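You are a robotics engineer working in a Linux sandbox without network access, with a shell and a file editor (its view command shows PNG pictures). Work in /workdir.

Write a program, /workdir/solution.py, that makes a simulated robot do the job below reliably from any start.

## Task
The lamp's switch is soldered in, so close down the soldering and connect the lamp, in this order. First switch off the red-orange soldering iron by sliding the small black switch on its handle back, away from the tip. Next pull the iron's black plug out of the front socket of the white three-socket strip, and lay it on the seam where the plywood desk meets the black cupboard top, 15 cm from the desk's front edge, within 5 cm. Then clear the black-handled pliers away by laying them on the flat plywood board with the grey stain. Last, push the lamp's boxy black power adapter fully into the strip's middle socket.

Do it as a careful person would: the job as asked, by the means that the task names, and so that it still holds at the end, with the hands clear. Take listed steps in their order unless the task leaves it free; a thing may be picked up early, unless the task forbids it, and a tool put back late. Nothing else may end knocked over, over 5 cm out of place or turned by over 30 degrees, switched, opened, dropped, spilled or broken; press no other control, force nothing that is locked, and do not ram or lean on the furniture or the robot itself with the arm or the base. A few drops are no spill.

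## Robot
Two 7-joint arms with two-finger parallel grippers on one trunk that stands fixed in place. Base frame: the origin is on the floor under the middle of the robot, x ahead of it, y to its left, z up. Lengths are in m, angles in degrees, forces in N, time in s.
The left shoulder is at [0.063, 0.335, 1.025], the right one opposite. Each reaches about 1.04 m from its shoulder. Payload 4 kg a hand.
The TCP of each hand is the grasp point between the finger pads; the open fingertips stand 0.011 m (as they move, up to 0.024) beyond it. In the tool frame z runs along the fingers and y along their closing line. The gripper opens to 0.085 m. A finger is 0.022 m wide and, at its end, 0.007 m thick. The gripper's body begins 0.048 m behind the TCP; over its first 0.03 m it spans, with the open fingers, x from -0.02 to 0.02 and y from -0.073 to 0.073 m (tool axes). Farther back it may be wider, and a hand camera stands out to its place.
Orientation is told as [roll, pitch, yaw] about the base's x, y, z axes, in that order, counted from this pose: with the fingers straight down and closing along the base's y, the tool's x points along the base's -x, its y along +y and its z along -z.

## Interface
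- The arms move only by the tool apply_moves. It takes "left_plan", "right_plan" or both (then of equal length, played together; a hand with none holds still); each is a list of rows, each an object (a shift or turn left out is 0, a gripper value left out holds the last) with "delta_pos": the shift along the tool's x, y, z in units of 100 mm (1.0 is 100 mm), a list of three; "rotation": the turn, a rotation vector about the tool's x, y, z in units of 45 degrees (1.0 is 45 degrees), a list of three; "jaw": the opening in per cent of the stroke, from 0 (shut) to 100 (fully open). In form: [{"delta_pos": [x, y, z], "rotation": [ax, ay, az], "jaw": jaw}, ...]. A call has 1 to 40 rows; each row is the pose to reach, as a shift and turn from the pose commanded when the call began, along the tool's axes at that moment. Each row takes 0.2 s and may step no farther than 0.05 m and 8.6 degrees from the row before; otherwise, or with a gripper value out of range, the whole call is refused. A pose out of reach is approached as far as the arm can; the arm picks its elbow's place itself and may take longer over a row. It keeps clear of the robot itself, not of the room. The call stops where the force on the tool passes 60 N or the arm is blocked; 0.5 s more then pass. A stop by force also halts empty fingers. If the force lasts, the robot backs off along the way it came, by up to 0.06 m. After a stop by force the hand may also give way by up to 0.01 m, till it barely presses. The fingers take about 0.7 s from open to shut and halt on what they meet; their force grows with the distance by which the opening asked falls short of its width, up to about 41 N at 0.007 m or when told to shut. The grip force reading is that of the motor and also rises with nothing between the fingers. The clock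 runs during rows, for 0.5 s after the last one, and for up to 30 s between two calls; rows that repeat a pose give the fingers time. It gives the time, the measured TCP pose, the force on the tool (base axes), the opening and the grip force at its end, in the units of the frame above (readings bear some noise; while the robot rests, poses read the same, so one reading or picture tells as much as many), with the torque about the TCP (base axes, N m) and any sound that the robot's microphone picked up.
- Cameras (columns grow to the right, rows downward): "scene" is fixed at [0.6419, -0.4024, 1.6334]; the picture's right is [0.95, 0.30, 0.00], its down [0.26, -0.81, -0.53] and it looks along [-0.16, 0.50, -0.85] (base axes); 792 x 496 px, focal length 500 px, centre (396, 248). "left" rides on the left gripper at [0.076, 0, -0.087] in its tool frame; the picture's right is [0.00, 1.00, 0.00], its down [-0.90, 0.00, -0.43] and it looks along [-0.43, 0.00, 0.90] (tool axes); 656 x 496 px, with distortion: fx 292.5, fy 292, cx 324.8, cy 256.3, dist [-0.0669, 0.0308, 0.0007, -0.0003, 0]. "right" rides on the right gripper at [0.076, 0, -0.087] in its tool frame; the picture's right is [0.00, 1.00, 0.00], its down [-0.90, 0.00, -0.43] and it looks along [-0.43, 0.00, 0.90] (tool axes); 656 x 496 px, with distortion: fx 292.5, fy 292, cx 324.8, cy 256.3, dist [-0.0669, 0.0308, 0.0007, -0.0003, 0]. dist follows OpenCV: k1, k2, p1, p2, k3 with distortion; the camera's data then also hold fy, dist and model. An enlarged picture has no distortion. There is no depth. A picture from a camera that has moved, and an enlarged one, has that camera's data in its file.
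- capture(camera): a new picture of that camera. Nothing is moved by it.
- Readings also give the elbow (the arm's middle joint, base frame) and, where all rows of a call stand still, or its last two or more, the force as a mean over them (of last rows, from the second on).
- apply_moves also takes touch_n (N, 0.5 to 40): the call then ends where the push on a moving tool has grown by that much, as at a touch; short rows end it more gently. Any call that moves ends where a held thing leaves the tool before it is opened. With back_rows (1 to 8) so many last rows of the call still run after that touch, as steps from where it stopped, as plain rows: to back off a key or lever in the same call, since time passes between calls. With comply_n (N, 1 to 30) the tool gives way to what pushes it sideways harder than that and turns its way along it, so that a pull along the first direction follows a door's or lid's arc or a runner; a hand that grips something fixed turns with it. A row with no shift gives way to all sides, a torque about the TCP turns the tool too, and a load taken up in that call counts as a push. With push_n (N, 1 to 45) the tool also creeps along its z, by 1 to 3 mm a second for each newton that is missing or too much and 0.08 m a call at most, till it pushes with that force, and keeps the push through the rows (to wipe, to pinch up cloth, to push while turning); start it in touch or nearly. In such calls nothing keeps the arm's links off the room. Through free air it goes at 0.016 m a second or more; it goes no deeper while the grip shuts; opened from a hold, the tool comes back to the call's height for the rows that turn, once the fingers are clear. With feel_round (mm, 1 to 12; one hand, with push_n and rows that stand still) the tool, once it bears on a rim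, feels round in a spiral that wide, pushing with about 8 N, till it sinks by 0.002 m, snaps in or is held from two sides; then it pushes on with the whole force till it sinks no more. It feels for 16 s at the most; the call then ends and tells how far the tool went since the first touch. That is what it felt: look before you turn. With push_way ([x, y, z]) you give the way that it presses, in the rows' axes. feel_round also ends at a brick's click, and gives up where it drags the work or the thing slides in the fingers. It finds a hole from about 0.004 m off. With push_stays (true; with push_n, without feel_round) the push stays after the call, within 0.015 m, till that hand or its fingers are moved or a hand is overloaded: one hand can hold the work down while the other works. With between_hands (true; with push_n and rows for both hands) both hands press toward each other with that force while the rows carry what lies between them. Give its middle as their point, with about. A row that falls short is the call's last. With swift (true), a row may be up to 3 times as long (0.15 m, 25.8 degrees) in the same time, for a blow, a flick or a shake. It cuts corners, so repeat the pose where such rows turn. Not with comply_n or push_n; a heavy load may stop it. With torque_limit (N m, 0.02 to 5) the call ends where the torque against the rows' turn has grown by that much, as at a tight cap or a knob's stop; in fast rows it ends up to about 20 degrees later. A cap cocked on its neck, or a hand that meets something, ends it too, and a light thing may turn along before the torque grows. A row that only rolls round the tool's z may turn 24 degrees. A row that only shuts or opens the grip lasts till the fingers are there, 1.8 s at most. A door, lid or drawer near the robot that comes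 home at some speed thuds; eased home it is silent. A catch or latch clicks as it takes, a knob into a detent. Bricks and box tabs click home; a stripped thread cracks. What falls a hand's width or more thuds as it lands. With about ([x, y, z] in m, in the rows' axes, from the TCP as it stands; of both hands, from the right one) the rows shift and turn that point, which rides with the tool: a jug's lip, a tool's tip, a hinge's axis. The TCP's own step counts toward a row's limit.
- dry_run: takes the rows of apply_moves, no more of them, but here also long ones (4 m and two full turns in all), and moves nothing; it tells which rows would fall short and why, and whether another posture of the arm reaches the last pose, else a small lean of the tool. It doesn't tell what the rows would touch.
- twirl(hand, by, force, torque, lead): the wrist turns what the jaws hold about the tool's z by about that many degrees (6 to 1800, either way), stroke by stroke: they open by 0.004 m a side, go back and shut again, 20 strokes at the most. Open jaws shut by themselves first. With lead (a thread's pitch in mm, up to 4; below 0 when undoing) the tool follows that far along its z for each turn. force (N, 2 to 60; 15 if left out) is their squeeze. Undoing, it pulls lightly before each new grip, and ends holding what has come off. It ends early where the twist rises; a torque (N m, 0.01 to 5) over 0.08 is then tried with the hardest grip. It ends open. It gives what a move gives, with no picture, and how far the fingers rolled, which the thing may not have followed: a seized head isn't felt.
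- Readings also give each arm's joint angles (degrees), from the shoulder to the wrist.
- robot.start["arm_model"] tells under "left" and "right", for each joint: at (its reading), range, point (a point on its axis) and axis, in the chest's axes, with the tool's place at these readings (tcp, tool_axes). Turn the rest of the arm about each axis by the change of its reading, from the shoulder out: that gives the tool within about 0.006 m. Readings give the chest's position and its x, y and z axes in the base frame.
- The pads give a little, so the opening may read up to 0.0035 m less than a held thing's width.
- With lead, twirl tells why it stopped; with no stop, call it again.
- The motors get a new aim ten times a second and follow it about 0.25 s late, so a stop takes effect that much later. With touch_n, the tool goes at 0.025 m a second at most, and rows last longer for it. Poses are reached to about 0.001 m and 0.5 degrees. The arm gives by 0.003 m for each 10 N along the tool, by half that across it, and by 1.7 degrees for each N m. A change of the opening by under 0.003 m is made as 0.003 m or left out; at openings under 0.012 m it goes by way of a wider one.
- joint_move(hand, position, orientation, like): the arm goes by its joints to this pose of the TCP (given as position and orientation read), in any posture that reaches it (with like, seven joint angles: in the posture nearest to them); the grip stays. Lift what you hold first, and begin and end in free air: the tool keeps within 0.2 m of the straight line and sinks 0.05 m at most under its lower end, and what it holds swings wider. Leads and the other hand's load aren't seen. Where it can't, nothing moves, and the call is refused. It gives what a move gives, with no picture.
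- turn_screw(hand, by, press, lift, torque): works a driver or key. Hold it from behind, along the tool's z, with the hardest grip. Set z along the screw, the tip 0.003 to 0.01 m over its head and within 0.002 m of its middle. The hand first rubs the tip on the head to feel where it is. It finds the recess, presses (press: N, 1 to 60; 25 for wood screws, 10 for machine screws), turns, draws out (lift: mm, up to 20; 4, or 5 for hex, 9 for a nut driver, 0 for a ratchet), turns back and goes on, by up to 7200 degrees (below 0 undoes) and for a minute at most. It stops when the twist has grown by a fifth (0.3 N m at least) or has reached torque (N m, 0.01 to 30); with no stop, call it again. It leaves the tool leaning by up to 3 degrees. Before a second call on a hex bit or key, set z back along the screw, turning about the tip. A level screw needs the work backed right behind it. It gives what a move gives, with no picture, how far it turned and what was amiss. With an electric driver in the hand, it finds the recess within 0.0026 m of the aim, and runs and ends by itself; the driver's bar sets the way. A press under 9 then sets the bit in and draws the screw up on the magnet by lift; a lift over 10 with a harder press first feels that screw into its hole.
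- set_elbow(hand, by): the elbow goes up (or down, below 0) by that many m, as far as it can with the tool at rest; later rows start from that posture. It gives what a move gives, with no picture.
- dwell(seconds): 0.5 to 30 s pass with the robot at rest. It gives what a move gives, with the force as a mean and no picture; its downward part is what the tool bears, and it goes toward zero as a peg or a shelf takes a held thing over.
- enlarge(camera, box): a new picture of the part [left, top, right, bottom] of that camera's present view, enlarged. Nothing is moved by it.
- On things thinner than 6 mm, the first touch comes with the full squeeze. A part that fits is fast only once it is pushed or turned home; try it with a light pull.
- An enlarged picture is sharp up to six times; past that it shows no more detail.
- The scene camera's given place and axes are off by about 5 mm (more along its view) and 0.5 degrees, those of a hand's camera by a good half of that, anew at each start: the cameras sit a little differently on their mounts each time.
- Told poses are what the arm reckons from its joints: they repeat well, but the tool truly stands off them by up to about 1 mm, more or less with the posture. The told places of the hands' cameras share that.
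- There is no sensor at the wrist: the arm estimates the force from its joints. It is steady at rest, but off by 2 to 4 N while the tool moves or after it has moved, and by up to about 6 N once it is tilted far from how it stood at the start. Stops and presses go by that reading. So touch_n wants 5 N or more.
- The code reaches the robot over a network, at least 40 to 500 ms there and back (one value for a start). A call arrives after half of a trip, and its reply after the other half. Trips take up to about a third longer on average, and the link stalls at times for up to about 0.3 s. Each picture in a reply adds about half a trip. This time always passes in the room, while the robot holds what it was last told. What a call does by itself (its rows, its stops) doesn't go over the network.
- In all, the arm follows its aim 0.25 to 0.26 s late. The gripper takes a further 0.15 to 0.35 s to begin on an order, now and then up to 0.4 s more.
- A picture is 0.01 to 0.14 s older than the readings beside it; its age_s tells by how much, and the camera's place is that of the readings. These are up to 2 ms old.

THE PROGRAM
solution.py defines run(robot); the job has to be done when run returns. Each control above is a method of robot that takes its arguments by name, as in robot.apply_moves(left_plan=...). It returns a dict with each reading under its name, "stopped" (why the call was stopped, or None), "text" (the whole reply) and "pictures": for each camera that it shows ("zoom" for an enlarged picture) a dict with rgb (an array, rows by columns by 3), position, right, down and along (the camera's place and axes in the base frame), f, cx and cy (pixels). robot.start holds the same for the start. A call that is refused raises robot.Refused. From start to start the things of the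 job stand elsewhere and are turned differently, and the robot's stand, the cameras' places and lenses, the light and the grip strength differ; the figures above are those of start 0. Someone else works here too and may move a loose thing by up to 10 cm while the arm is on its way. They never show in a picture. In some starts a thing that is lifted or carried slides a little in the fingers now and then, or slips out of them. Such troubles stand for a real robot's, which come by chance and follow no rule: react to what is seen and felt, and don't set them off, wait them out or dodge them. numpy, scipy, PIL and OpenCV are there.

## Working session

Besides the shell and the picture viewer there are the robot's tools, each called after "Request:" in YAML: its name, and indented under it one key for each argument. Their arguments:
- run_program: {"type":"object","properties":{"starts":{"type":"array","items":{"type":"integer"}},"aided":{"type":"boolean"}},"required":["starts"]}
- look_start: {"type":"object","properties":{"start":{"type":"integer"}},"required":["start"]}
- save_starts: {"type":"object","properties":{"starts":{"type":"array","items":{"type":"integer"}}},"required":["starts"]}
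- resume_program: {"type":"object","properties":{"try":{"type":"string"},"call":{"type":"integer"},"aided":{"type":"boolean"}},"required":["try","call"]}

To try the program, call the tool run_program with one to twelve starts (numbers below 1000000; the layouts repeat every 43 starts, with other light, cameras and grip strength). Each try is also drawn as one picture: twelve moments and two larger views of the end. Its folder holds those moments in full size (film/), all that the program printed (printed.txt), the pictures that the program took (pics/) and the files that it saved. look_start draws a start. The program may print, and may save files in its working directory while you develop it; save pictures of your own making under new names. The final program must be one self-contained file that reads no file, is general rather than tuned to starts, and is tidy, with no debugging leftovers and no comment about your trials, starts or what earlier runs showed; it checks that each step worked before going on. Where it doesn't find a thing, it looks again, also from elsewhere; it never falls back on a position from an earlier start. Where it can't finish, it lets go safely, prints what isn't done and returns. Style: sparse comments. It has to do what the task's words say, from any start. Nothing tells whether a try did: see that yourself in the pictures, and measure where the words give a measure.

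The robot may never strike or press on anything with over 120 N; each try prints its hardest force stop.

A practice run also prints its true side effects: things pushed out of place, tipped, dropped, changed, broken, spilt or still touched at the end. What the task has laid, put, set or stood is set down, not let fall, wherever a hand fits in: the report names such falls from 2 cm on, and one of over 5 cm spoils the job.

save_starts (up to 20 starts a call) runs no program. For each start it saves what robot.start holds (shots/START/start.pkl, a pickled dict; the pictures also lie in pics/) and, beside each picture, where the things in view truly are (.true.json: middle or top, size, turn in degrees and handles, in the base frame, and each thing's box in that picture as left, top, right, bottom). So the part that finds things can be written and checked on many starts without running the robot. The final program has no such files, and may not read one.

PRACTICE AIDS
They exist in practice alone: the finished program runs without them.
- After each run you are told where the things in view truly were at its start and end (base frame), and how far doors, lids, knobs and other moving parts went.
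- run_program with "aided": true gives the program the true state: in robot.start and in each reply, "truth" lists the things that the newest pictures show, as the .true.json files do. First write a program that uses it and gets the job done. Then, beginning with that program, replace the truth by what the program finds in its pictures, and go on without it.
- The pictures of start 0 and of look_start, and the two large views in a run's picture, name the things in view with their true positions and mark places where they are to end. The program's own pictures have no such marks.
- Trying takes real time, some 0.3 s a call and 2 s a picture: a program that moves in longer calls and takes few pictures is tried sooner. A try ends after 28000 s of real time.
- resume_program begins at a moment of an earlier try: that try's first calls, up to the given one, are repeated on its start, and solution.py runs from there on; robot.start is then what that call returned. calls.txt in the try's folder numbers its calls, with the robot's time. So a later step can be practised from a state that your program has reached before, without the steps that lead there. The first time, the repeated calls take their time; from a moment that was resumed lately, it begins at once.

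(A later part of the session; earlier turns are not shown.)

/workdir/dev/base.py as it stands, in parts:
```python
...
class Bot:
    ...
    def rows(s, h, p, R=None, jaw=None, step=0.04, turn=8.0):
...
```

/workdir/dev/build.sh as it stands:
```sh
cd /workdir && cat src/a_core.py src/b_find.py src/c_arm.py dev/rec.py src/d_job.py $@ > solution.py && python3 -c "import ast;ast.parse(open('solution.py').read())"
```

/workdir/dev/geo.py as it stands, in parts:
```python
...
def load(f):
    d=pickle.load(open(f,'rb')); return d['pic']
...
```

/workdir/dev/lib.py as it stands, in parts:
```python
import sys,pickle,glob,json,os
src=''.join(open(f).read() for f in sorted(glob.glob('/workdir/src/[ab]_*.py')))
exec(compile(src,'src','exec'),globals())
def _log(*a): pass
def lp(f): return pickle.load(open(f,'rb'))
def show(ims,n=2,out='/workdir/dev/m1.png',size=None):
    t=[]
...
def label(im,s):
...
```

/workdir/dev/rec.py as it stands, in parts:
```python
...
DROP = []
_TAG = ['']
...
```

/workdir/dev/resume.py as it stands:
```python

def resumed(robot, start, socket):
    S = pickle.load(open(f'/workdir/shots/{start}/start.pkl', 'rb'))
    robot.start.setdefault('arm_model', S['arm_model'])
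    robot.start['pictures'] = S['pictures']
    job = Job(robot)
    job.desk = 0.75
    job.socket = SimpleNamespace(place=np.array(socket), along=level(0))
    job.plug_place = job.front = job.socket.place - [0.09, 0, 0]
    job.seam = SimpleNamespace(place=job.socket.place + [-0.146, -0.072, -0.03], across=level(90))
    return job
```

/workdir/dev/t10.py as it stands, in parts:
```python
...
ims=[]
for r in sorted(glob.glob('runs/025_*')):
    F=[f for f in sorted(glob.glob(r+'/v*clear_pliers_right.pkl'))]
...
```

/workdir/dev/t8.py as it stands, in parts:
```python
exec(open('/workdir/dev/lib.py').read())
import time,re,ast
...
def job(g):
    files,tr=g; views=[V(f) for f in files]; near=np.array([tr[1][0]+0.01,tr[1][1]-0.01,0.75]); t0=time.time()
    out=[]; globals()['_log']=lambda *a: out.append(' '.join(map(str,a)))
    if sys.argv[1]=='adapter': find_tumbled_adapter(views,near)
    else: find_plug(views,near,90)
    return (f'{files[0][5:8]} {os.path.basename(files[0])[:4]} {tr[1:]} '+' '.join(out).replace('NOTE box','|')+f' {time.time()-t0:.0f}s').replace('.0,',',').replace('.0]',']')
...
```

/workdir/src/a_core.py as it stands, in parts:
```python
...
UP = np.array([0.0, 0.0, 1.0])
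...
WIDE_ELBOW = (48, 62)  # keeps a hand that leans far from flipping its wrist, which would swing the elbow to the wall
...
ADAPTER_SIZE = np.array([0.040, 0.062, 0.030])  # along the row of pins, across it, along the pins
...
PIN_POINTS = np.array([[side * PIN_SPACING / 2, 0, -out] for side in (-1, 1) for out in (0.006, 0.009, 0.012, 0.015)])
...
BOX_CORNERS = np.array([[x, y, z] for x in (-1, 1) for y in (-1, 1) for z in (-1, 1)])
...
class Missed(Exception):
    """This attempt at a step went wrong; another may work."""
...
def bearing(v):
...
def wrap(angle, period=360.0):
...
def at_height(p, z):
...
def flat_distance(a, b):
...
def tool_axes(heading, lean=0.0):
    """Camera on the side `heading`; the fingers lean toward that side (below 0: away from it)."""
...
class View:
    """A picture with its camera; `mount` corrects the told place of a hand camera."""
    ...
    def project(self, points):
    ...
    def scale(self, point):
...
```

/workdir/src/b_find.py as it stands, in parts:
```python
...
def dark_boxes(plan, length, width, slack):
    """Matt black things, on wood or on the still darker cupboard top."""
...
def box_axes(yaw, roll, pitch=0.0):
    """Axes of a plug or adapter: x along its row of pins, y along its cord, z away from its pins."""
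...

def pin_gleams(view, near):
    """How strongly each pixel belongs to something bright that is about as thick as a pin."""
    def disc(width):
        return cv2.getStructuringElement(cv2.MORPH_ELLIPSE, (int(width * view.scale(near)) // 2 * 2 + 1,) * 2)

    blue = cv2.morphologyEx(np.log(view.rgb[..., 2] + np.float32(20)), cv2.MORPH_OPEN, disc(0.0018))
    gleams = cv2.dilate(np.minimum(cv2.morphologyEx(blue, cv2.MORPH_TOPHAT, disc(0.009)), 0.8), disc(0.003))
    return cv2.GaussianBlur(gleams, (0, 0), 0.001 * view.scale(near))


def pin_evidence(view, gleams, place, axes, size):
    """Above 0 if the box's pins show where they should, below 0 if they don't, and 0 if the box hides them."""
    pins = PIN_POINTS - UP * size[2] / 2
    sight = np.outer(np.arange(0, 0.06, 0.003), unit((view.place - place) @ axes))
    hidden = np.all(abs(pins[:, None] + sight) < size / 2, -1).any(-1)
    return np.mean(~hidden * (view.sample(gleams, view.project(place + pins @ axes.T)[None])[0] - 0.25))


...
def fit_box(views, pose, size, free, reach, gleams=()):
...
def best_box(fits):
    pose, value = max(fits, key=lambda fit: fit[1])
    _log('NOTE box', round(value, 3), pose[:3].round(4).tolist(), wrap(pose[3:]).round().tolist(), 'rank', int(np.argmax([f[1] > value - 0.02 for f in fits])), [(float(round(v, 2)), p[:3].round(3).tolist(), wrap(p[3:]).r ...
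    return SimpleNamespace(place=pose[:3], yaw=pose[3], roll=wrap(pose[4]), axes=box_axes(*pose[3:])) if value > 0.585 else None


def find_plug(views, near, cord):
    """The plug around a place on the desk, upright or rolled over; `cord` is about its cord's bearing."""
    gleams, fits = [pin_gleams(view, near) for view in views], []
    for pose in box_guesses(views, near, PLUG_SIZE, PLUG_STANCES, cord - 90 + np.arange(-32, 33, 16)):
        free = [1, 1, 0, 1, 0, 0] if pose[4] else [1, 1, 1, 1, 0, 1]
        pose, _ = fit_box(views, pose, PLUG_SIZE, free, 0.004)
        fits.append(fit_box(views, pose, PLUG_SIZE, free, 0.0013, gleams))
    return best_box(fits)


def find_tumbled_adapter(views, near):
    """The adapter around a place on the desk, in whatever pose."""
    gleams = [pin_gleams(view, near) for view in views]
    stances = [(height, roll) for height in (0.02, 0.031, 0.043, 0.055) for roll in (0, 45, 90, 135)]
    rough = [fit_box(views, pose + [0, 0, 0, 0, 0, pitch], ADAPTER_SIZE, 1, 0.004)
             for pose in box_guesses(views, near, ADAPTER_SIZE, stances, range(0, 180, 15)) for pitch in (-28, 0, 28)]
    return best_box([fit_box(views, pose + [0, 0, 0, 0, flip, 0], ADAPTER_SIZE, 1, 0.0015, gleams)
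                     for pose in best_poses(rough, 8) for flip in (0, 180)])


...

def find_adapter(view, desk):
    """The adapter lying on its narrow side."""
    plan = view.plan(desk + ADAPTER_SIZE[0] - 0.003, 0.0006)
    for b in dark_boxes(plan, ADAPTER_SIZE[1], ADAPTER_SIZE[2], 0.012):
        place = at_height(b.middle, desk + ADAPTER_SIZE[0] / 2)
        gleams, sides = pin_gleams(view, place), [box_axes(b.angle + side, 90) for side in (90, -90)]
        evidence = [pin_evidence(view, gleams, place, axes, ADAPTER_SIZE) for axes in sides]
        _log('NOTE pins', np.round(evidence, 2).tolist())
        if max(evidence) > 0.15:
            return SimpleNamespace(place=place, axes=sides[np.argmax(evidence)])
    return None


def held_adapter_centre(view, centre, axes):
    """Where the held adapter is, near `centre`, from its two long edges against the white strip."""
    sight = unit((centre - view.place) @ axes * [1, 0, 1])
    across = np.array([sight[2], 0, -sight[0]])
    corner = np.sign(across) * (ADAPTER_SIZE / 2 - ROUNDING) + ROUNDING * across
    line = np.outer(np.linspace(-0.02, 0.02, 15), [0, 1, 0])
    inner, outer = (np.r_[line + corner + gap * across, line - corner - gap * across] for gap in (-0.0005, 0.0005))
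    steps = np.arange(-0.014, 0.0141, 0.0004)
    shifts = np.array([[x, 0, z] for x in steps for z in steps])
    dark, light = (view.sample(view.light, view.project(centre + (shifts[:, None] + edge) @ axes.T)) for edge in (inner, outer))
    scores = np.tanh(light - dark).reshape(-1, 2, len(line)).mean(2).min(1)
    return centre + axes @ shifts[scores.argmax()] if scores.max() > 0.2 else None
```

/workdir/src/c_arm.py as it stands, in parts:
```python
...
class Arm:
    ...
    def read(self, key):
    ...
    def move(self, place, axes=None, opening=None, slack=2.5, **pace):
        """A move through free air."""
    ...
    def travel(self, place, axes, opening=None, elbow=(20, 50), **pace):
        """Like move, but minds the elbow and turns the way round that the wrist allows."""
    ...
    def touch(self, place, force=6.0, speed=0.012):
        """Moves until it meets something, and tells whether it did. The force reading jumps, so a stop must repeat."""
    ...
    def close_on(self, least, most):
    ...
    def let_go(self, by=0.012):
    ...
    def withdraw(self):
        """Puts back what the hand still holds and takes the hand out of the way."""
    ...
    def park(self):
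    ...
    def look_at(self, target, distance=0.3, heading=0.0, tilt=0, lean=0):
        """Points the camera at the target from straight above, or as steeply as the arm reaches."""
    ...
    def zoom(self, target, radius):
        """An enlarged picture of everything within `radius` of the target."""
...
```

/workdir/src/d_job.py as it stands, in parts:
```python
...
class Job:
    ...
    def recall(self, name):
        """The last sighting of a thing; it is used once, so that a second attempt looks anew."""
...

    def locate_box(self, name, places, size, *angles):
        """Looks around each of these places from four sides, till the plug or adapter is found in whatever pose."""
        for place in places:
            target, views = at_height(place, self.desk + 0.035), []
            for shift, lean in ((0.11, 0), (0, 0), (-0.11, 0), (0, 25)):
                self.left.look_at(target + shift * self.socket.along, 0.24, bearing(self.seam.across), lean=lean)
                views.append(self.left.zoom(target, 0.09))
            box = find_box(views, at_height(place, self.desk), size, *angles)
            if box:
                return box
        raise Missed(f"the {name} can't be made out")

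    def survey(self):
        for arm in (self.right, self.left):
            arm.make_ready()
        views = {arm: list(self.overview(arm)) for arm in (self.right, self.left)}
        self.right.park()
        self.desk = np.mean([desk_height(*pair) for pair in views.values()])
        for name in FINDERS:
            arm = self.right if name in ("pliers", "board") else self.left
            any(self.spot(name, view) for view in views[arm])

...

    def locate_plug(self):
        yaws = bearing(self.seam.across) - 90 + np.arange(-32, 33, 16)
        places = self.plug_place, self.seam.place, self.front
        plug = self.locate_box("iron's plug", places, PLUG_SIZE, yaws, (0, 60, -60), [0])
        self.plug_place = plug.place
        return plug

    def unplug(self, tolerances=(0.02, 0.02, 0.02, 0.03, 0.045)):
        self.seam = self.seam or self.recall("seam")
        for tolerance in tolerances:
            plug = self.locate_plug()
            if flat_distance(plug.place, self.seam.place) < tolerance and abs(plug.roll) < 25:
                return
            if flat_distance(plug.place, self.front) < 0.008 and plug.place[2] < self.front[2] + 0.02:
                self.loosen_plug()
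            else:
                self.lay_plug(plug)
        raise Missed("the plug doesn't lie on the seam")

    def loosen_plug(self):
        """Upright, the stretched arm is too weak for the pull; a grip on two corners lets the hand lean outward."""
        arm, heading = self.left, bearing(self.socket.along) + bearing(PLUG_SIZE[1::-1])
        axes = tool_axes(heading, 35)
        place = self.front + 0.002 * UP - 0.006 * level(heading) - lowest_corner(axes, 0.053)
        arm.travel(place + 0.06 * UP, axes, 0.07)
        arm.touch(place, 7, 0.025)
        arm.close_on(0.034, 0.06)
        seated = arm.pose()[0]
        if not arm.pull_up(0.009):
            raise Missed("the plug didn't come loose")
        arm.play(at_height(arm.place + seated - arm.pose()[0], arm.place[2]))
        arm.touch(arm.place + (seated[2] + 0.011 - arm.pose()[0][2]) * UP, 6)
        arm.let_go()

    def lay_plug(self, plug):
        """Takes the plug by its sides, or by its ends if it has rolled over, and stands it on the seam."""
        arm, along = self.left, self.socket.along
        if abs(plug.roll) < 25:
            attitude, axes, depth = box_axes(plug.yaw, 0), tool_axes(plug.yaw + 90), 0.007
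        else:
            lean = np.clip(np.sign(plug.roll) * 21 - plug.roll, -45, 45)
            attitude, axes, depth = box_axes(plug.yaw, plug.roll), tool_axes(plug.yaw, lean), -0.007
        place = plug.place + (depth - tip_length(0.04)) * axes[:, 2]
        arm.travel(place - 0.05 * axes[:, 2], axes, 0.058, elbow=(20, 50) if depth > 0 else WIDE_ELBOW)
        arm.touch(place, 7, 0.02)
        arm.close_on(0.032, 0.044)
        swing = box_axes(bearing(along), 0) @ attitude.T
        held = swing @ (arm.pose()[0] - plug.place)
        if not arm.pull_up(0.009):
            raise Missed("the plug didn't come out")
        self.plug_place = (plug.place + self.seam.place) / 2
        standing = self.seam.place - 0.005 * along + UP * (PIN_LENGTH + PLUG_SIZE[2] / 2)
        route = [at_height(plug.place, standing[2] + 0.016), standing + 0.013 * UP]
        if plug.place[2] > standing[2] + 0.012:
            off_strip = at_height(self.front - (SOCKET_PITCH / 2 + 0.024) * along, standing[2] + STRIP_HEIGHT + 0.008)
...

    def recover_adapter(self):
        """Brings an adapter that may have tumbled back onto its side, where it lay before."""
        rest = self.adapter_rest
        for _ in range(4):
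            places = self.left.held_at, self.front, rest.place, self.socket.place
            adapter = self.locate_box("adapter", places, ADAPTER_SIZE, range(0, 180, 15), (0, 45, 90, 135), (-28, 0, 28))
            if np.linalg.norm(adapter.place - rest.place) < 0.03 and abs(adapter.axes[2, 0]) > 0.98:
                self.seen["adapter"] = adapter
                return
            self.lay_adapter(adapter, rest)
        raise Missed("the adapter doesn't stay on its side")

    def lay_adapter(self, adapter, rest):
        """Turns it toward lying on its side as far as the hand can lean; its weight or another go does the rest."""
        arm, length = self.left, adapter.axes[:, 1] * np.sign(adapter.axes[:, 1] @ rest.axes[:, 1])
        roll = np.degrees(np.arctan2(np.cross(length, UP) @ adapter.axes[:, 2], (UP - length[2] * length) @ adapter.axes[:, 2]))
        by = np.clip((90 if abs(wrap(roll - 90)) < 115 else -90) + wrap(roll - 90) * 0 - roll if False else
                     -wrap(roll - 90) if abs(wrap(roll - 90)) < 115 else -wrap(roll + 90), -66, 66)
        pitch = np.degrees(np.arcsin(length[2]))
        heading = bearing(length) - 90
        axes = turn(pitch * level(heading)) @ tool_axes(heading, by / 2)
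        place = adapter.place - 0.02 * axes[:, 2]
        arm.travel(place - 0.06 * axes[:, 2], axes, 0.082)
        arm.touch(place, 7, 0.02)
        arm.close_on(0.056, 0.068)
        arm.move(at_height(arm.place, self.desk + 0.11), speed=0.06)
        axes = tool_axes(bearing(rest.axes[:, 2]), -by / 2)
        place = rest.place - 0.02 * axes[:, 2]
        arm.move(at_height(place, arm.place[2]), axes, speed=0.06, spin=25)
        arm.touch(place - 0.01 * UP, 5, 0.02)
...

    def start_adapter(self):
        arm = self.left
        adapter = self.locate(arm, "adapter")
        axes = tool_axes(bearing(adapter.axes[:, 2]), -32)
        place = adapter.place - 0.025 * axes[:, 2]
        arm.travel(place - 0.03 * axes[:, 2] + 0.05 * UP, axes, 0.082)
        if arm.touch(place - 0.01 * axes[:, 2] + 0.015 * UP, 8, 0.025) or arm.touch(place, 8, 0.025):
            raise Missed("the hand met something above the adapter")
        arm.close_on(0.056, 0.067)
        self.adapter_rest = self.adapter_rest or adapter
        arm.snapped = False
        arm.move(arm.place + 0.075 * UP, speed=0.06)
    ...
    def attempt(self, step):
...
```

```bash
cd /workdir && python3 - <<'E'
b=open('src/b_find.py').read()
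old=b[b.index('def find_adapter('):b.index('def held_adapter_centre(')]
new='''def find_adapter(view, desk):
    """The adapter lying on its narrow side."""
    plan = view.plan(desk + ADAPTER_SIZE[0] - 0.003, 0.0006)
    for b in dark_boxes(plan, ADAPTER_SIZE[1], ADAPTER_SIZE[2], 0.012):
        place = at_height(b.middle, desk + ADAPTER_SIZE[0] / 2)
        gleams = pin_gleams(view, place)
        fits = [fit_box([view], np.r_[place, b.angle + side, 90, 0], ADAPTER_SIZE, [1, 1, 0, 1, 0, 0], 0.002, [gleams])
                for side in (90, -90)]
        pose, value = max(fits, key=lambda fit: fit[1])
        _log('NOTE pins', (float(value), float(pin_evidence(view, gleams, pose[:3], box_axes(*pose[3:]), ADAPTER_SIZE)), float(wrap(pose[3] + 90)), pose[:2] - place[:2]))
        if value > 0.76:
            return SimpleNamespace(place=pose[:3], axes=box_axes(*pose[3:]))
    return None


'''
open('src/b_find.py','w').write(b.replace(old,new))
E
cat > dev/t9.py <<'E'
exec(open('/workdir/dev/lib.py').read())
from multiprocessing import Pool
out=[]
def _log(*a): out.append(a[-1])
def job(r):
  s=[]; false=(0,0,'')
  for f in sorted(glob.glob(r+'/v*_left*.pkl')):
    if not ('survey' in f or 'plug_in' in f): continue
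    D=lp(f); n=os.path.basename(f)[1:4]+('z' if 'z.pkl' in f else '')
    out.clear(); a=find_adapter(View(D['pic'],D['mount']),0.75)
    if not out: continue
    o=max(out,key=lambda o:o[0])
    if abs(wrap(o[2]+51))<12 and o[1]>0.05 or a is not None: s.append(f'{n}:{o[0]:.2f}/{o[1]:.2f}@{o[2]:.0f}'+(f'({o[3][0]*1000:.0f},{o[3][1]*1000:.0f})' if 'z' in n else '')+('X' if a is None else ''))
    else: false=max(false,(round(o[0],2),round(o[1],2),n))
  return ' '.join([r[-3:]]+s+[str(false)]).replace('0.','.')
with Pool(2) as p: print('\n'.join(p.map(job,sorted(glob.glob('runs/025_*')+glob.glob('runs/028_*')))))
E
time python3 dev/t9.py
```

```text
100 025z:.89/.55@41(2,1) (.72, .51, '002')
101 025z:.89/.55@40(2,1) (.68, .03, '026')
102 025z:.89/.55@41(1,2) (.67, .23, '026')
103 026z:.89/.55@41(2,2) (.69, .1, '027')
104 026z:.89/.55@40(1,1) (.69, .09, '027')
105 025z:.83/.54@39(1,-0) (.67, .06, '026')
106 025z:.89/.55@41(1,1) (.7, .08, '026')
107 025z:.88/.55@40(1,1) (.69, .07, '026')
108 026z:.90/.54@39(1,0) (.68, -.08, '029z')
109 025z:.89/.55@41(2,1) (.73, .28, '027z')
110 028z:.86/.55@45(3,2) (.67, .05, '029')
111 025z:.89/.55@41(2,1) (.65, .01, '026')
112 027z:.85/.55@40(-1,1) (.62, .33, '002')
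113 027z:.90/.55@40(1,1) (.67, .52, '002')
114 027z:.90/.55@41(2,2) (.55, .21, '002')
115 027z:.85/.54@38(-0,1) (.55, .2, '002')
116 027z:.87/.54@40(0,1) 032z:.77/.55@30(2,1) (.67, .05, '042z')
117 027z:.89/.55@41(1,1) (.6, .41, '002')
118 027z:.86/.54@37(-1,1) (.53, -.1, '032z')
119 027z:.90/.55@40(1,1) 029z:.83/.47@40(1,1) (.69, .49, '002')
120 027z:.90/.54@37(1,3) (.6, .43, '002')
121 035z:.88/.55@40(1,1) (.47, .05, '002')
122 027z:.84/.54@40(-0,1) (.65, .39, '002')
123 027z:.90/.55@41(-1,-0) (.67, .52, '002')
real	0m44.470s
user	1m19.671s
sys	0m0.529s
```

```bash
cd /workdir && python3 - <<'E'
b=open('src/b_find.py').read()
old=b[b.index('def find_adapter('):b.index('def held_adapter_centre(')]
new='''def find_adapter(view, desk):
    """The adapter lying on its narrow side."""
    plan = view.plan(desk + ADAPTER_SIZE[0] - 0.003, 0.0006)
    for b in dark_boxes(plan, ADAPTER_SIZE[1], ADAPTER_SIZE[2], 0.012):
        place = at_height(b.middle, desk + ADAPTER_SIZE[0] / 2)
        gleams, sides = pin_gleams(view, place), [box_axes(b.angle + side, 90) for side in (90, -90)]
        pins = [max(pin_evidence(view, gleams, place + shift * axes[:, 1], axes, ADAPTER_SIZE)
                    for shift in np.linspace(-0.005, 0.005, 7)) for axes in sides]
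        _log('NOTE pins', (float(max(pins)), float(min(pins)), bearing(sides[np.argmax(pins)][:, 2])))
        if max(pins) > 0.2:
            return SimpleNamespace(place=place, axes=sides[np.argmax(pins)])
    return None


'''
open('src/b_find.py','w').write(b.replace(old,new))
t=open('dev/t9.py').read()
t=t.replace("""if abs(wrap(o[2]+51))<12 and o[1]>0.05 or a is not None: s.append(f'{n}:{o[0]:.2f}/{o[1]:.2f}@{o[2]:.0f}'+(f'({o[3][0]*1000:.0f},{o[3][1]*1000:.0f})' if 'z' in n else '')+('X' if a is None else ''))""","""if abs(wrap(o[2]+51))<12 and o[0]>0.05 or a is not None: s.append(f'{n}:{o[0]:.2f}/{o[1]:.2f}@{o[2]:.0f}'+('X' if a is None else ''))""")
open('dev/t9.py','w').write(t)
E
time python3 dev/t9.py
```

```text
100 002:.51/-.19@-53 025z:.55/-.11@-51 026:.07/.06@-48X 027z:.22/.10@0 (.03, -.15, '003')
101 002:.49/-.20@-54 025z:.55/-.10@-51 (.04, .02, '026')
102 002:.10/-.21@-50X 025z:.55/-.12@-50 028z:.36/-.06@0 (.13, -.01, '026')
103 002:.39/-.18@-51 026z:.55/.02@-50 (.1, -.07, '029z')
104 002:.31/-.19@-51 026z:.55/-.10@-51 028z:.21/.15@180 (.12, .03, '027')
105 003:.17/-.20@-45X 025z:.55/-.07@-50 (.03, .02, '026')
106 002:.42/-.20@-51 025z:.55/-.11@-49 (.16, .06, '026')
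107 002:.49/-.20@-50 025z:.55/-.12@-50 027z:.20/.19@0 (.06, .06, '026')
108 026z:.55/-.12@-50 (.06, .02, '027')
109 002:.41/-.21@-52 025z:.55/-.01@-50 027z:.26/.13@0 (.04, -.02, '026')
110 002:.23/-.23@-49 028z:.55/-.13@-45 029:.26/-.00@144 (0, 0, '')
111 003:.16/-.20@-49X 025z:.55/-.11@-50 (.07, .01, '026')
112 002:.31/-.23@-47 027z:.55/-.15@-51 (.08, -.08, '032z')
113 002:.50/-.18@-50 027z:.55/-.02@-49 (0, 0, '')
114 002:.22/-.20@-51 027z:.55/-.05@-50 (0, 0, '')
115 002:.19/-.22@-51X 027z:.55/-.14@-50 (.01, -.08, '033z')
116 002:.39/-.23@-52 027z:.55/-.14@-50 030:.47/-.15@-56 031:.22/-.23@-56 032z:.55/.00@-60 035z:.32/-.15@79 036:.45/-.14@123 040z:.20/.05@115 (.13, -.07, '042z')
117 002:.40/-.23@-51 027z:.55/-.15@-50 (0, 0, '')
118 027z:.55/-.16@-51 (0, 0, '')
119 002:.45/-.17@-52 027z:.55/-.03@-50 029z:.55/-.07@-50 030z:.25/.19@0 (.04, -.07, '028z')
120 002:.41/-.22@-51 027z:.55/-.15@-50 (0, 0, '')
121 035z:.55/-.14@-50 (.05, -.22, '002')
122 002:.36/-.19@-51 027z:.55/-.06@-50 (.14, .08, '028z')
123 002:.49/-.21@-51 027z:.55/-.08@-50 (.07, -.23, '030z')
real	0m29.871s
user	0m54.749s
sys	0m0.407s
```

```bash
cd /workdir && cat > dev/t10.py <<'E'
exec(open('/workdir/dev/lib.py').read())
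ims=[]
for r in ('028_start121','028_start118','025_start108','025_start102'):
    f=glob.glob(f'runs/{r}/v002*')[0]; D=lp(f); v=View(D['pic'],D['mount'])
    z=lp(sorted(glob.glob(f'runs/{r}/v*plug_in_leftz.pkl'))[1]); a=find_adapter(View(z['pic'],z['mount']),0.75)
    c=v.project(a.place).astype(int); g=pin_gleams(v,a.place)
    sl=np.s_[max(c[1]-45,0):c[1]+45,max(c[0]-45,0):c[0]+45]
    im=cv2.resize(v.rgb[sl],None,fx=4,fy=4,interpolation=cv2.INTER_NEAREST)
    plan = v.plan(0.75 + ADAPTER_SIZE[0] - 0.003, 0.0006)
    for b in dark_boxes(plan, ADAPTER_SIZE[1], ADAPTER_SIZE[2], 0.012):
        if flat_distance(b.middle,a.place)<0.03:
            print(r,(b.middle-a.place).round(4),round(b.length,3),round(b.width,3),round(b.angle))
            for side in (90,-90):
                p=v.project(at_height(b.middle,0.77)+(PIN_POINTS-UP*0.015)@box_axes(b.angle+side,90).T)
                for q in p: cv2.circle(im,tuple(int(x) for x in (q-[sl[1].start,sl[0].start]+0.5)*4),1,(255,0,255),-1)
            break
    ims+=[im,cv2.resize(g[sl]*300,None,fx=4,fy=4)]
show(ims,4)
E
python3 dev/t10.py
```

```text
028_start121 [ 0.001  -0.0067  0.017 ] 0.061 0.029 42
028_start118 [0.0037 0.0004 0.017 ] 0.058 0.035 43
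025_start108 [-0.0027 -0.003   0.017 ] 0.06 0.03 42
025_start102 [ 0.0057 -0.0001  0.017 ] 0.058 0.035 40
```

View /workdir/dev/m1.png

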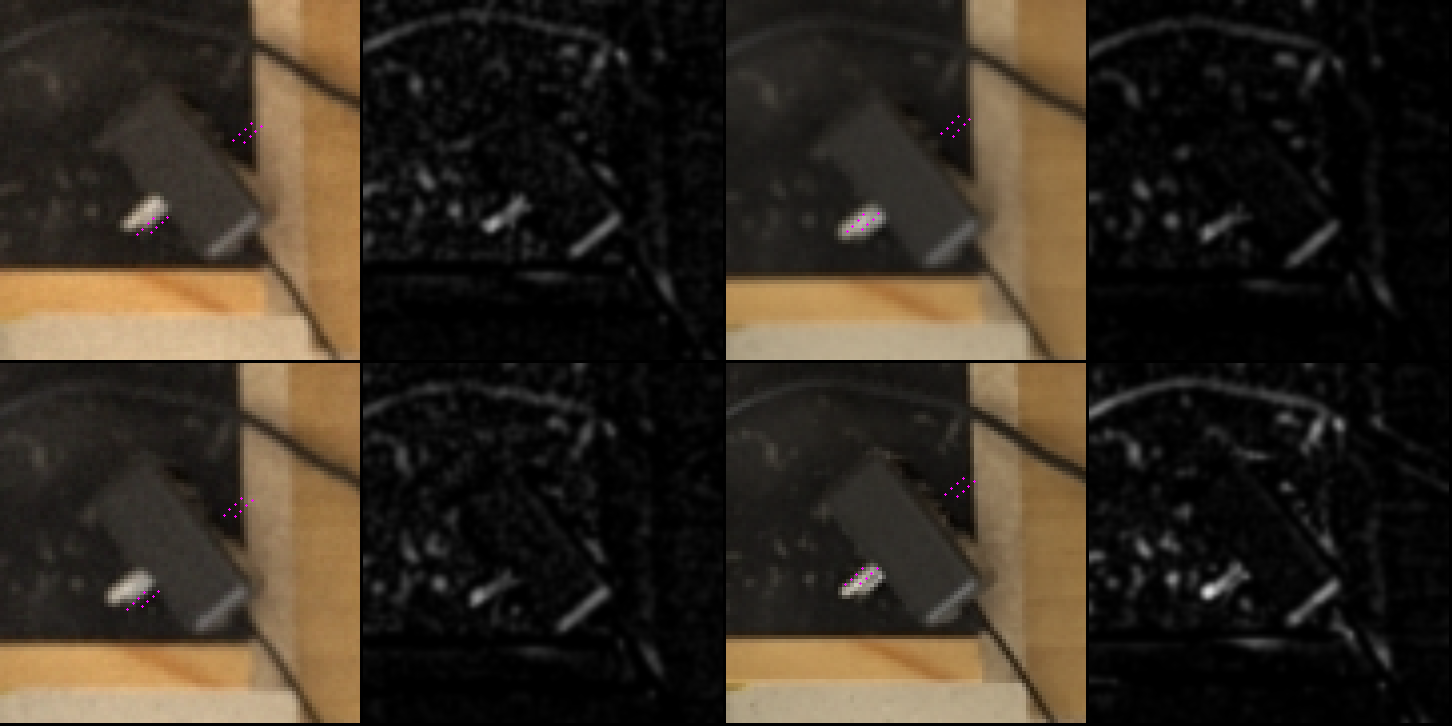

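```bash
cd /workdir && python3 - <<'E'
b=open('src/b_find.py').read()
old=b[b.index('def pin_gleams('):b.index('def pin_evidence(')]
new='''def pin_gleams(view, near):
    """How strongly each pixel belongs to something bright that is about as thick as a pin."""
    def disc(width):
        return cv2.getStructuringElement(cv2.MORPH_ELLIPSE, (int(width) // 2 * 2 + 1,) * 2)

    mm = 0.001 * view.scale(near)
    blue = cv2.morphologyEx(np.log(view.rgb[..., 2] + np.float32(20)), cv2.MORPH_OPEN, disc(1.8 * mm))
    gleams = np.minimum(cv2.morphologyEx(blue, cv2.MORPH_TOPHAT, disc(max(9 * mm, 13))), 0.8)
    return cv2.GaussianBlur(cv2.dilate(gleams, disc(3 * mm)), (0, 0), mm)


'''
b=b.replace(old,new).replace("if max(pins) > 0.2:","if max(pins) > 0.33:")
open('src/b_find.py','w').write(b)
E
time python3 dev/t9.py
```

```text
100 002:.53/-.03@-53 003:.40/-.17@-171 025z:.55/-.11@-51 026:.07/.06@-48X (.22, .1, '027z')
101 002:.54/-.13@-54 025z:.55/-.10@-51 (.04, .02, '026')
102 002:.51/-.07@-50 025z:.55/-.12@-50 028z:.36/-.06@0 (.13, -.01, '026')
103 002:.54/-.03@-51 026z:.55/.02@-50 (.1, -.07, '029z')
104 002:.47/-.09@-51 026z:.55/-.10@-51 (.21, .15, '028z')
105 002:.55/-.09@-52 003:.37/-.14@-45 025z:.55/-.07@-50 (.03, .02, '026')
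106 002:.54/-.04@-51 025z:.55/-.11@-49 (.16, .06, '026')
107 002:.53/-.11@-50 025z:.55/-.12@-50 (.21, .19, '027z')
108 002:.53/-.16@-48 026z:.55/-.12@-50 (.06, .02, '027')
109 002:.54/-.04@-52 003:.48/-.14@-167 025z:.55/-.01@-50 (.26, .13, '027z')
110 002:.48/-.15@-49 028z:.55/-.13@-45 (.26, -.0, '029')
111 002:.55/-.11@-51 003:.41/-.15@-47 025z:.55/-.11@-50 (.07, .01, '026')
112 002:.55/-.00@-47 003:.51/-.17@-169 027z:.55/-.15@-51 (.08, -.08, '032z')
113 002:.52/-.07@-50 027z:.55/-.02@-49 (0, 0, '')
114 002:.51/-.09@-51 027z:.55/-.05@-50 (0, 0, '')
115 002:.55/-.07@-50 027z:.55/-.14@-50 (.03, -.05, '003')
116 002:.54/-.07@-52 027z:.55/-.14@-50 030:.52/-.10@-56 031:.51/-.15@-56 032z:.55/.00@-60 036:.45/-.13@123 (.32, -.15, '035z')
117 002:.52/-.12@-51 027z:.55/-.15@-50 (0, 0, '')
118 002:.54/-.19@-47 027z:.55/-.16@-51 (0, 0, '')
119 002:.53/-.00@-52 027z:.55/-.03@-50 029z:.55/-.07@-50 (.25, .19, '030z')
120 002:.52/-.13@-51 027z:.55/-.15@-50 (0, 0, '')
121 002:.54/-.12@-48 035z:.55/-.14@-50 (.03, -.05, '037z')
122 002:.54/-.09@-51 003:.46/-.08@-168 027z:.55/-.06@-50 (.14, .08, '028z')
123 002:.50/-.11@-51 027z:.55/-.08@-50 (.07, -.23, '030z')
real	0m29.639s
user	0m54.234s
sys	0m0.494s
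```

```bash
cd /workdir && cat > dev/t10.py <<'E'
exec(open('/workdir/dev/lib.py').read())
ims=[]
for r in ('028_start112','028_start122','025_start109','025_start100'):
    f=glob.glob(f'runs/{r}/v003*')[0]; D=lp(f); v=View(D['pic'],D['mount'])
    a=find_adapter(v,0.75); print(a.place)
    c=v.project(a.place).astype(int); g=pin_gleams(v,a.place)
    sl=np.s_[max(c[1]-45,0):c[1]+45,max(c[0]-45,0):c[0]+45]
    im=cv2.resize(v.rgb[sl],None,fx=4,fy=4,interpolation=cv2.INTER_NEAREST)
    p=v.project(a.place+np.r_[PIN_POINTS-UP*0.015,BOX_CORNERS*ADAPTER_SIZE/2]@a.axes.T)
    for q in p: cv2.circle(im,tuple(int(x) for x in (q-[sl[1].start,sl[0].start]+0.5)*4),2,(255,0,255),-1)
    ims+=[im]
show(ims,4)
E
python3 dev/t10.py
```

```text
[0.70526472 0.48659454 0.77      ]
[0.70578018 0.54397346 0.77      ]
[0.70304498 0.53288175 0.77      ]
[0.7043707  0.49193221 0.77      ]
```

View /workdir/dev/m1.png

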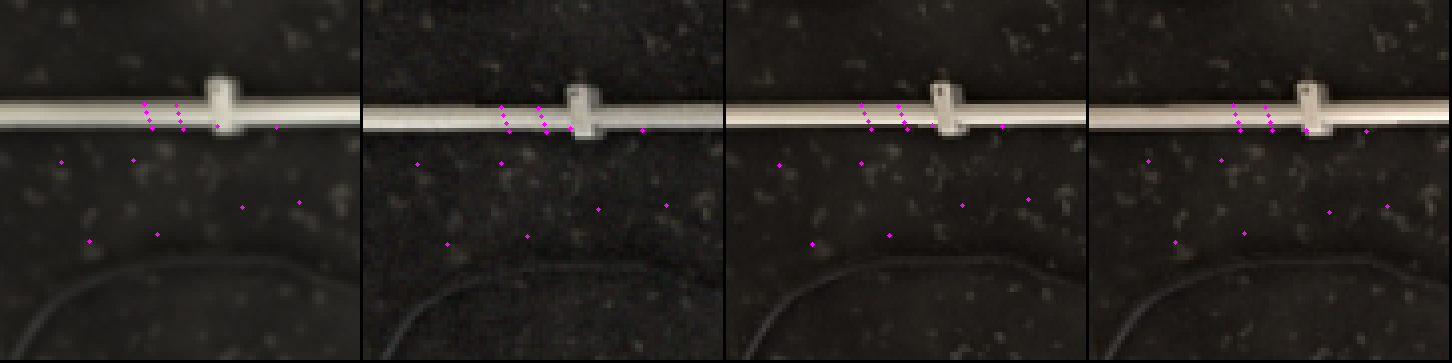

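```bash
cd /workdir && python3 - <<'E'
b=open('src/b_find.py').read()
old=b[b.index('        pins = [max(pin_evidence'):b.index('        _log(\'NOTE pins\'')]
new='''        rows = np.array([[pin_evidence(view, gleams, place + shift / 1000 * axes[:, 1], axes, ADAPTER_SIZE)
                          for shift in (-18, 18, -4, -2, 0, 2, 4)] for axes in sides])
        pins = rows[:, 2:].max(1) - rows[:, :2].mean(1)
'''
b=b.replace(old,new).replace("if max(pins) > 0.33:","if max(pins) > 0.42:")
open('src/b_find.py','w').write(b)
E
time python3 dev/t9.py
```

```text
100 002:.63/.01@-53 025z:.70/.06@-51 (.3, -.05, '027z')
101 002:.67/-.04@-54 025z:.68/.07@-51 (.15, .07, '026')
102 002:.65/.03@-50 025z:.70/.05@-50 028z:.55/-.02@0 (.22, .01, '026')
103 002:.66/.05@-51 026z:.67/.19@-50 (.15, .0, '029z')
104 002:.64/.01@-51 026z:.63/.05@-51 (.26, .18, '028z')
105 002:.70/-.06@-52 003:.50/-.01@-45 025z:.67/.08@-50 (.13, .07, '026')
106 002:.71/.01@-51 025z:.70/.07@-49 (.2, .11, '026')
107 002:.69/-.04@-50 025z:.68/.05@-50 (.31, .15, '027z')
108 002:.69/-.04@-48 026z:.66/.01@-50 (.17, .07, '027')
109 002:.65/.00@-52 025z:.72/.17@-50 (.39, -.11, '027z')
110 002:.67/-.02@-49 028z:.65/.04@-45 (.39, .04, '029')
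111 002:.70/-.03@-51 003:.54/-.01@-47 025z:.68/.06@-50 (.17, .06, '026')
112 002:.71/.09@-47 027z:.73/-.03@-51 (.27, -.0, '032z')
113 002:.65/.00@-50 027z:.62/.12@-49 (.1, .1, '003')
114 002:.61/-.01@-51 027z:.68/.11@-50 (.08, -.0, '003')
115 002:.74/.02@-50 027z:.69/.01@-50 (.25, -.01, '003')
116 002:.71/-.00@-52 027z:.73/-.00@-50 030:.53/-.06@-56 031:.68/-.05@-56 032z:.71/.07@-60 (.38, -.2, '036')
117 002:.70/-.03@-51 027z:.71/.03@-50 (.13, .03, '031z')
118 002:.72/-.05@-47 027z:.70/.02@-51 (.07, -.04, '003')
119 002:.61/-.02@-52 027z:.63/.10@-50 029z:.55/.05@-50 (.32, .16, '030z')
120 002:.71/-.02@-51 027z:.68/.03@-50 (.08, .05, '003')
121 002:.73/-.05@-48 035z:.66/.01@-50 (.12, .03, '041z')
122 002:.63/-.06@-51 027z:.62/-.00@-50 (.31, -.0, '003')
123 002:.69/-.04@-51 027z:.70/.03@-50 (.11, -.13, '030z')
real	0m30.100s
user	0m55.130s
sys	0m0.478s
```

```bash
cd /workdir && python3 - <<'E'
b=open('src/b_find.py').read()
b=b.replace("if max(pins) > 0.42:","if max(pins) > 0.45:")
b=b.replace('''def find_tumbled_adapter(views, near):
    """The adapter around a place on the desk, in whatever pose."""''','''def find_tumbled_adapter(views, near, yaw):
    """The adapter around a place on the desk, in whatever pose; its yaw is told within a right angle of `yaw`."""''')
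b=b.replace("stances, range(0, 180, 15)) for pitch","stances, yaw + np.arange(-75, 91, 15)) for pitch")
b=b.replace('''def find_plug(views, near, cord):
    """The plug around a place on the desk, upright or rolled over; `cord` is about its cord's bearing."""''','''def find_plug(views, near, yaw):
    """The plug around a place on the desk, upright or rolled over, turned about as `yaw` tells."""''')
b=b.replace("cord - 90 + np.arange(-32, 33, 16)","yaw + np.arange(-32, 33, 16)")
b=b.replace("return SimpleNamespace(place=pose[:3], yaw=pose[3], roll=wrap(pose[4]), axes=box_axes(*pose[3:]))","return SimpleNamespace(place=pose[:3], yaw=pose[3], roll=pose[4], pitch=pose[5])")
b=b.replace("return SimpleNamespace(place=place, axes=sides[np.argmax(pins)])","return SimpleNamespace(place=place, yaw=bearing(sides[np.argmax(pins)][:, 2]))")
open('src/b_find.py','w').write(b)
d=open('src/d_job.py').read()
old=d[d.index('    def locate_box('):d.index('    def survey(')]
new='''    def locate_box(self, name, finder, places, yaw):
        """Looks around each of these places from four sides, till the plug or adapter is found."""
        for place in places:
            target, views = at_height(place, self.desk + 0.035), []
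            for shift, lean in ((0.11, 0), (0, 0), (-0.11, 0), (0, 25)):
                self.left.look_at(target + shift * self.socket.along, 0.24, bearing(self.seam.across), lean=lean)
                views.append(self.left.zoom(target, 0.09))
            box = finder(views, at_height(place, self.desk), yaw)
            if box:
                return box
        raise Missed(f"the {name} can't be made out")

'''
d=d.replace(old,new)
old=d[d.index('    def locate_plug('):d.index('    def loosen_plug(')]
new='''    def unplug(self, tolerances=(0.02, 0.02, 0.02, 0.03, 0.045)):
        self.seam = self.seam or self.recall("seam")
        for tolerance in tolerances:
            places = self.plug_place, self.seam.place, self.front
            plug = self.locate_box("iron's plug", find_plug, places, bearing(self.seam.across) - 90)
            self.plug_place = plug.place
            if flat_distance(plug.place, self.seam.place) < tolerance and not plug.roll:
                return
            if flat_distance(plug.place, self.front) < 0.008 and plug.place[2] < self.front[2] + 0.02:
                self.loosen_plug()
            else:
                self.lay_plug(plug)
        raise Missed("the plug doesn't lie on the seam")

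'''
d=d.replace(old,new)
d=d.replace("        if abs(plug.roll) < 25:\n            attitude, axes, depth = box_axes(plug.yaw, 0), tool_axes(plug.yaw + 90), 0.007\n        else:\n            lean = np.clip(np.sign(plug.roll) * 21 - plug.roll, -45, 45)\n            attitude, axes, depth = box_axes(plug.yaw, plug.roll), tool_axes(plug.yaw, lean), -0.007\n",
"        if plug.roll:\n            axes, depth = tool_axes(plug.yaw, np.sign(plug.roll) * 21 - plug.roll), -0.007\n        else:\n            axes, depth = tool_axes(plug.yaw + 90), 0.007\n")
d=d.replace("elbow=(20, 50) if depth > 0 else WIDE_ELBOW)","elbow=WIDE_ELBOW if plug.roll else (20, 50))")
d=d.replace("swing = box_axes(bearing(along), 0) @ attitude.T","swing = box_axes(bearing(along), 0) @ box_axes(plug.yaw, plug.roll).T")
old=d[d.index('    def recover_adapter('):d.index('    def start_adapter(')]
new='''    def recover_adapter(self):
        """Brings an adapter that may have tumbled back onto its side, as it lay at first."""
        rest = self.adapter_rest
        for _ in range(5):
            places = self.left.held_at, self.front, rest.place, self.socket.place
            adapter = self.locate_box("adapter", find_tumbled_adapter, places, (rest.yaw + bearing(self.socket.along)) / 2)
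            tumble = wrap(adapter.roll - 135) + 45  # from the far side, the way back leads over its back
            if flat_distance(adapter.place, rest.place) < 0.03 and np.hypot(tumble, adapter.pitch) < 14:
                self.seen["adapter"] = adapter
                return
            self.roll_adapter(adapter, np.clip(-tumble, -62, 62))
        raise Missed("the adapter doesn't stay on its side")

    def roll_adapter(self, adapter, by):
        """Takes the adapter by its ends and sets it down at its first place, rolled by that angle."""
        arm, rest = self.left, self.adapter_rest
        axes = box_axes(adapter.yaw, 0, adapter.pitch) @ tool_axes(0, 5 + by / 2)
        place = adapter.place - 0.018 * axes[:, 2]
        arm.travel(place - 0.06 * axes[:, 2], axes, 0.082)
        arm.touch(place, 7, 0.02)
        arm.close_on(0.056, 0.068)
        arm.move(at_height(arm.place, self.desk + 0.11), speed=0.06)
        axes = tool_axes(rest.yaw, 5 - by / 2)
        place = rest.place - 0.018 * axes[:, 2]
        arm.move(at_height(place, arm.place[2]), axes, speed=0.06, spin=25)
        arm.touch(place - 0.01 * UP, 5, 0.02)
        arm.let_go(0.02)

'''
d=d.replace(old,new)
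d=d.replace("axes = tool_axes(bearing(adapter.axes[:, 2]), -32)","axes = tool_axes(adapter.yaw, -32)")
open('src/d_job.py','w').write(d)
t=open('dev/t8.py').read()
t=t.replace("find_tumbled_adapter(views,near)","find_tumbled_adapter(views,near,-25)").replace("find_plug(views,near,90)","find_plug(views,near,0)")
open('dev/t8.py','w').write(t)
E
cat dev/ex11.py; grep -n "" runs/028_start114/calls.txt | sed -n '1,3p;120,150p' | cut -c1-110; grep -n '^==' runs/028_start114/log.txt; ls runs/028_start114 | head -50 | tr '\n' ' '
```

```text
def run(robot):
    job = resumed(robot, 0, SOCKET); _TAG[0] = 'unplug'
    for k, drop in enumerate(DROPS):
        DROP[:] = [drop] if drop else []
        if k:   # put it back on the front socket's face
            plug = job.locate_plug(); arm = job.left
            axes = tool_axes(plug.yaw + 90); place = plug.place + (0.007 - tip_length(0.04)) * axes[:, 2]
            arm.travel(place + 0.05 * UP, axes, 0.058); arm.touch(place, 7, 0.02); arm.close_on(0.032, 0.044)
            arm.move(place + 0.045 * UP); to = at_height(job.front + [0, 0.005, 0], place[2] + 0.036)
            arm.move(to, tool_axes(90)); arm.touch(to - 0.012 * UP, 5); arm.let_go(); job.plug_place = job.front
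        _log('== drop', drop)
        job.attempt(job.unplug)
1:1 8.1 s joint_move
2:2 9.1 s apply_moves
3:3 18.1 s joint_move
120:120 196.4 s apply_moves
121:121 196.5 s enlarge
122:122 198.0 s apply_moves
123:123 198.1 s enlarge
124:124 200.0 s apply_moves
125:125 201.1 s apply_moves
126:126 201.2 s enlarge
127:127 208.0 s apply_moves
128:128 209.1 s apply_moves
129:129 212.5 s apply_moves
130:130 212.6 s enlarge
131:131 213.8 s apply_moves
132:132 214.8 s apply_moves
133:133 215.0 s enlarge
134:134 218.2 s apply_moves
135:135 218.3 s enlarge
136:136 220.2 s apply_moves
137:137 223.0 s apply_moves
138:138 225.6 s apply_moves
139:139 226.8 s apply_moves
140:140 227.9 s apply_moves
141:141 229.3 s apply_moves
142:142 230.9 s apply_moves
143:143 234.5 s apply_moves
144:144 235.6 s apply_moves
145:145 239.0 s apply_moves
146:146 240.3 s apply_moves
147:147 241.6 s apply_moves
148:148 243.2 s apply_moves
149:149 244.4 s apply_moves
150:150 246.9 s apply_moves
1:== survey
16:== measure_socket
30:== switch_off
64:== unplug
134:== clear_pliers
164:== plug_in
calls.txt film film.png log.txt pics printed.txt solution.py v000_survey_right.pkl v001_survey_right.pkl v002_survey_left.pkl v003_survey_left.pkl v004_measure_socket_leftz.pkl v005_measure_socket_leftz.pkl v006_measure_socket_leftz.pkl v007_measure_socket_leftz.pkl v008_measure_socket_leftz.pkl v009_switch_off_leftz.pkl v010_switch_off_rightz.pkl v011_switch_off_rightz.pkl v012_switch_off_leftz.pkl v013_unplug_leftz.pkl v014_unplug_leftz.pkl v015_unplug_leftz.pkl v016_unplug_leftz.pkl v017_unplug_leftz.pkl v018_unplug_leftz.pkl v019_unplug_leftz.pkl v020_unplug_leftz.pkl v021_unplug_leftz.pkl v022_clear_pliers_rightz.pkl v023_clear_pliers_rightz.pkl v024_clear_pliers_rightz.pkl v025_clear_pliers_rightz.pkl v026_plug_in_leftz.pkl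 v027_plug_in_leftz.pkl v028_plug_in_leftz.pkl v029_plug_in_leftz.pkl v030_plug_in_leftz.pkl v031_plug_in_leftz.pkl v032_plug_in_leftz.pkl v033_plug_in_leftz.pkl 
```

```bash
cd /workdir && cat > dev/ex12.py <<'E'

def run(robot):
    job = resumed(robot, 0, SOCKET); _TAG[0] = 'plug_in'
    job.left.mount = pickle.load(open(MOUNT, 'rb'))['mount']
    job.plug_place = job.seam.place
    job.seen['adapter'] = SimpleNamespace(place=job.socket.place + [-0.229, -0.035, -0.01])
    for drop in DROPS:
        DROP[:] = [drop]
        _log('== drop', drop)
        try: job.start_adapter()
        except Missed as e: _log('MISSED', e); job.left.withdraw()
        job.attempt(job.recover_adapter)
    job.attempt(job.plug_in)
    job.left.park()
E
cat > dev/cfg.py <<'E'

SOCKET=[0.745,0.36,0.78]; MOUNT='/workdir/runs/028_start114/v026_plug_in_leftz.pkl'
DROPS=[(1/3,0.0),(1/3,0.3),(1/2,0.0),(1/2,0.5),(1,0.0)]
E
sh dev/build.sh dev/resume.py dev/cfg.py dev/ex12.py
```

```text
(no output)
```

Request:
resume_program:
  try: "028_start114"
  call: 131
  aided: true

```text
start 114: the program crashed; ended at 228 s after 9 calls; force stops 0; side effects: none; picture: runs/029_start114/film.png
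truly, at the start (base frame, m): soldering iron switch middle [0.468, 0.046, 0.784], slid to 0.007 (shut 0.0, open 0.007); soldering iron plug middle [0.655, 0.36, 0.783], turned -180.0 degrees; flat-nose pliers middle [0.574, -0.199, 0.756], turned -90.0 degrees; plywood offcut middle [0.73, 0.12, 0.759], turned -90.0 degrees; lamp power adapter middle [0.516, 0.325, 0.77], turned -58.0 degrees; socket middle [0.745, 0.36, 0.776], turned 180.0 degrees; wired switch rocker middle [0.442, -0.129, 0.765], turned to -8.0 degrees (shut -8.0, open 8.0); switch wire middle [0.485, -0.094, 0.755]; lamp return wire middle [0.483, -0.089, 0.754]; threaded heat-shrink sleeve middle [0.509, -0.089, 0.757], turned -147.0 degrees; wired rocker switch middle [0.448, -0.122, 0.759], turned -36.0 degrees; twisted wire joint middle [0.433, -0.088, 0.751], turned 134.0 degrees; lamp lead fork middle [0.527, -0.071, 0.756], turned -131.0 degrees; threaded heat-shrink sleeve middle [0.505, -0.085, 0.753], turned -164.0 degrees; soldering iron middle [0.47, 0.061, 0.766], turned -96.0 degrees; solder spool middle [0.574, 0.007, 0.763], turned -20.0 degrees
truly, at the end (base frame, m): soldering iron switch middle [0.468, 0.053, 0.784], slid to -0.0 (shut 0.0, open 0.007); soldering iron plug middle [0.592, 0.287, 0.771], turned 177.0 degrees; flat-nose pliers middle [0.574, -0.199, 0.756], turned -90.0 degrees; plywood offcut middle [0.73, 0.12, 0.759], turned -90.0 degrees; lamp power adapter middle [0.516, 0.325, 0.77], turned -58.0 degrees; socket middle [0.745, 0.36, 0.776], turned 180.0 degrees; solder wire middle [0.56, 0.066, 0.751]; solder spool middle [0.574, 0.007, 0.763], turned -20.0 degrees; soldering iron middle [0.469, 0.06, 0.766], turned -95.0 degrees; loose heat-shrink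 sleeve middle [0.613, -0.056, 0.752], turned -18.0 degrees; heat gun switch middle [0.85, 0.135, 0.797], slid to 0.0 (shut 0.0, open 0.009); heat gun middle [0.85, 0.133, 0.772], turned -90.0 degrees; lamp lead fork middle [0.527, -0.071, 0.756], turned -131.0 degrees; lamp lead middle [0.736, -0.08, 0.752]; threaded heat-shrink sleeve middle [0.509, -0.089, 0.757], turned -147.0 degrees; threaded heat-shrink sleeve middle [0.505, -0.085, 0.753], turned -164.0 degrees
truly, parts that move: soldering iron switch slides from 0 (shut) to 7 (open) mm: 7 at the start, -0 to 7 on the way, -0 at the end; wired switch rocker turns from -8 (shut) to 8 (open) degrees: -8 at the start, -8 to -8 on the way, -8 at the end; pliers handle turns from 0 (shut) to 44 (open) degrees: 41 at the start, 41 to 41 on the way, 41 at the end; spare switch rocker turns from -8 (shut) to 8 (open) degrees: -8 at the start, -8 to -8 on the way, -8 at the end; heat gun switch slides from 0 (shut) to 9 (open) mm: 0 at the start, 0 to 0 on the way, 0 at the end; pine drawer slides from 0 (shut) to 360 (open) mm: 0 at the start, 0 to 0 on the way, 0 at the end
Traceback (most recent call last):
  File "solution.py", line 1184, in run
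    job.attempt(job.recover_adapter)
    ~~~~~~~~~~~^^^^^^^^^^^^^^^^^^^^^
  File "solution.py", line 1132, in attempt
    return step()
  File "solution.py", line 1045, in recover_adapter
    places = self.left.held_at, self.front, rest.place, self.socket.place
                                            ^^^^^^^^^^
AttributeError: 'NoneType' object has no attribute 'place'
```

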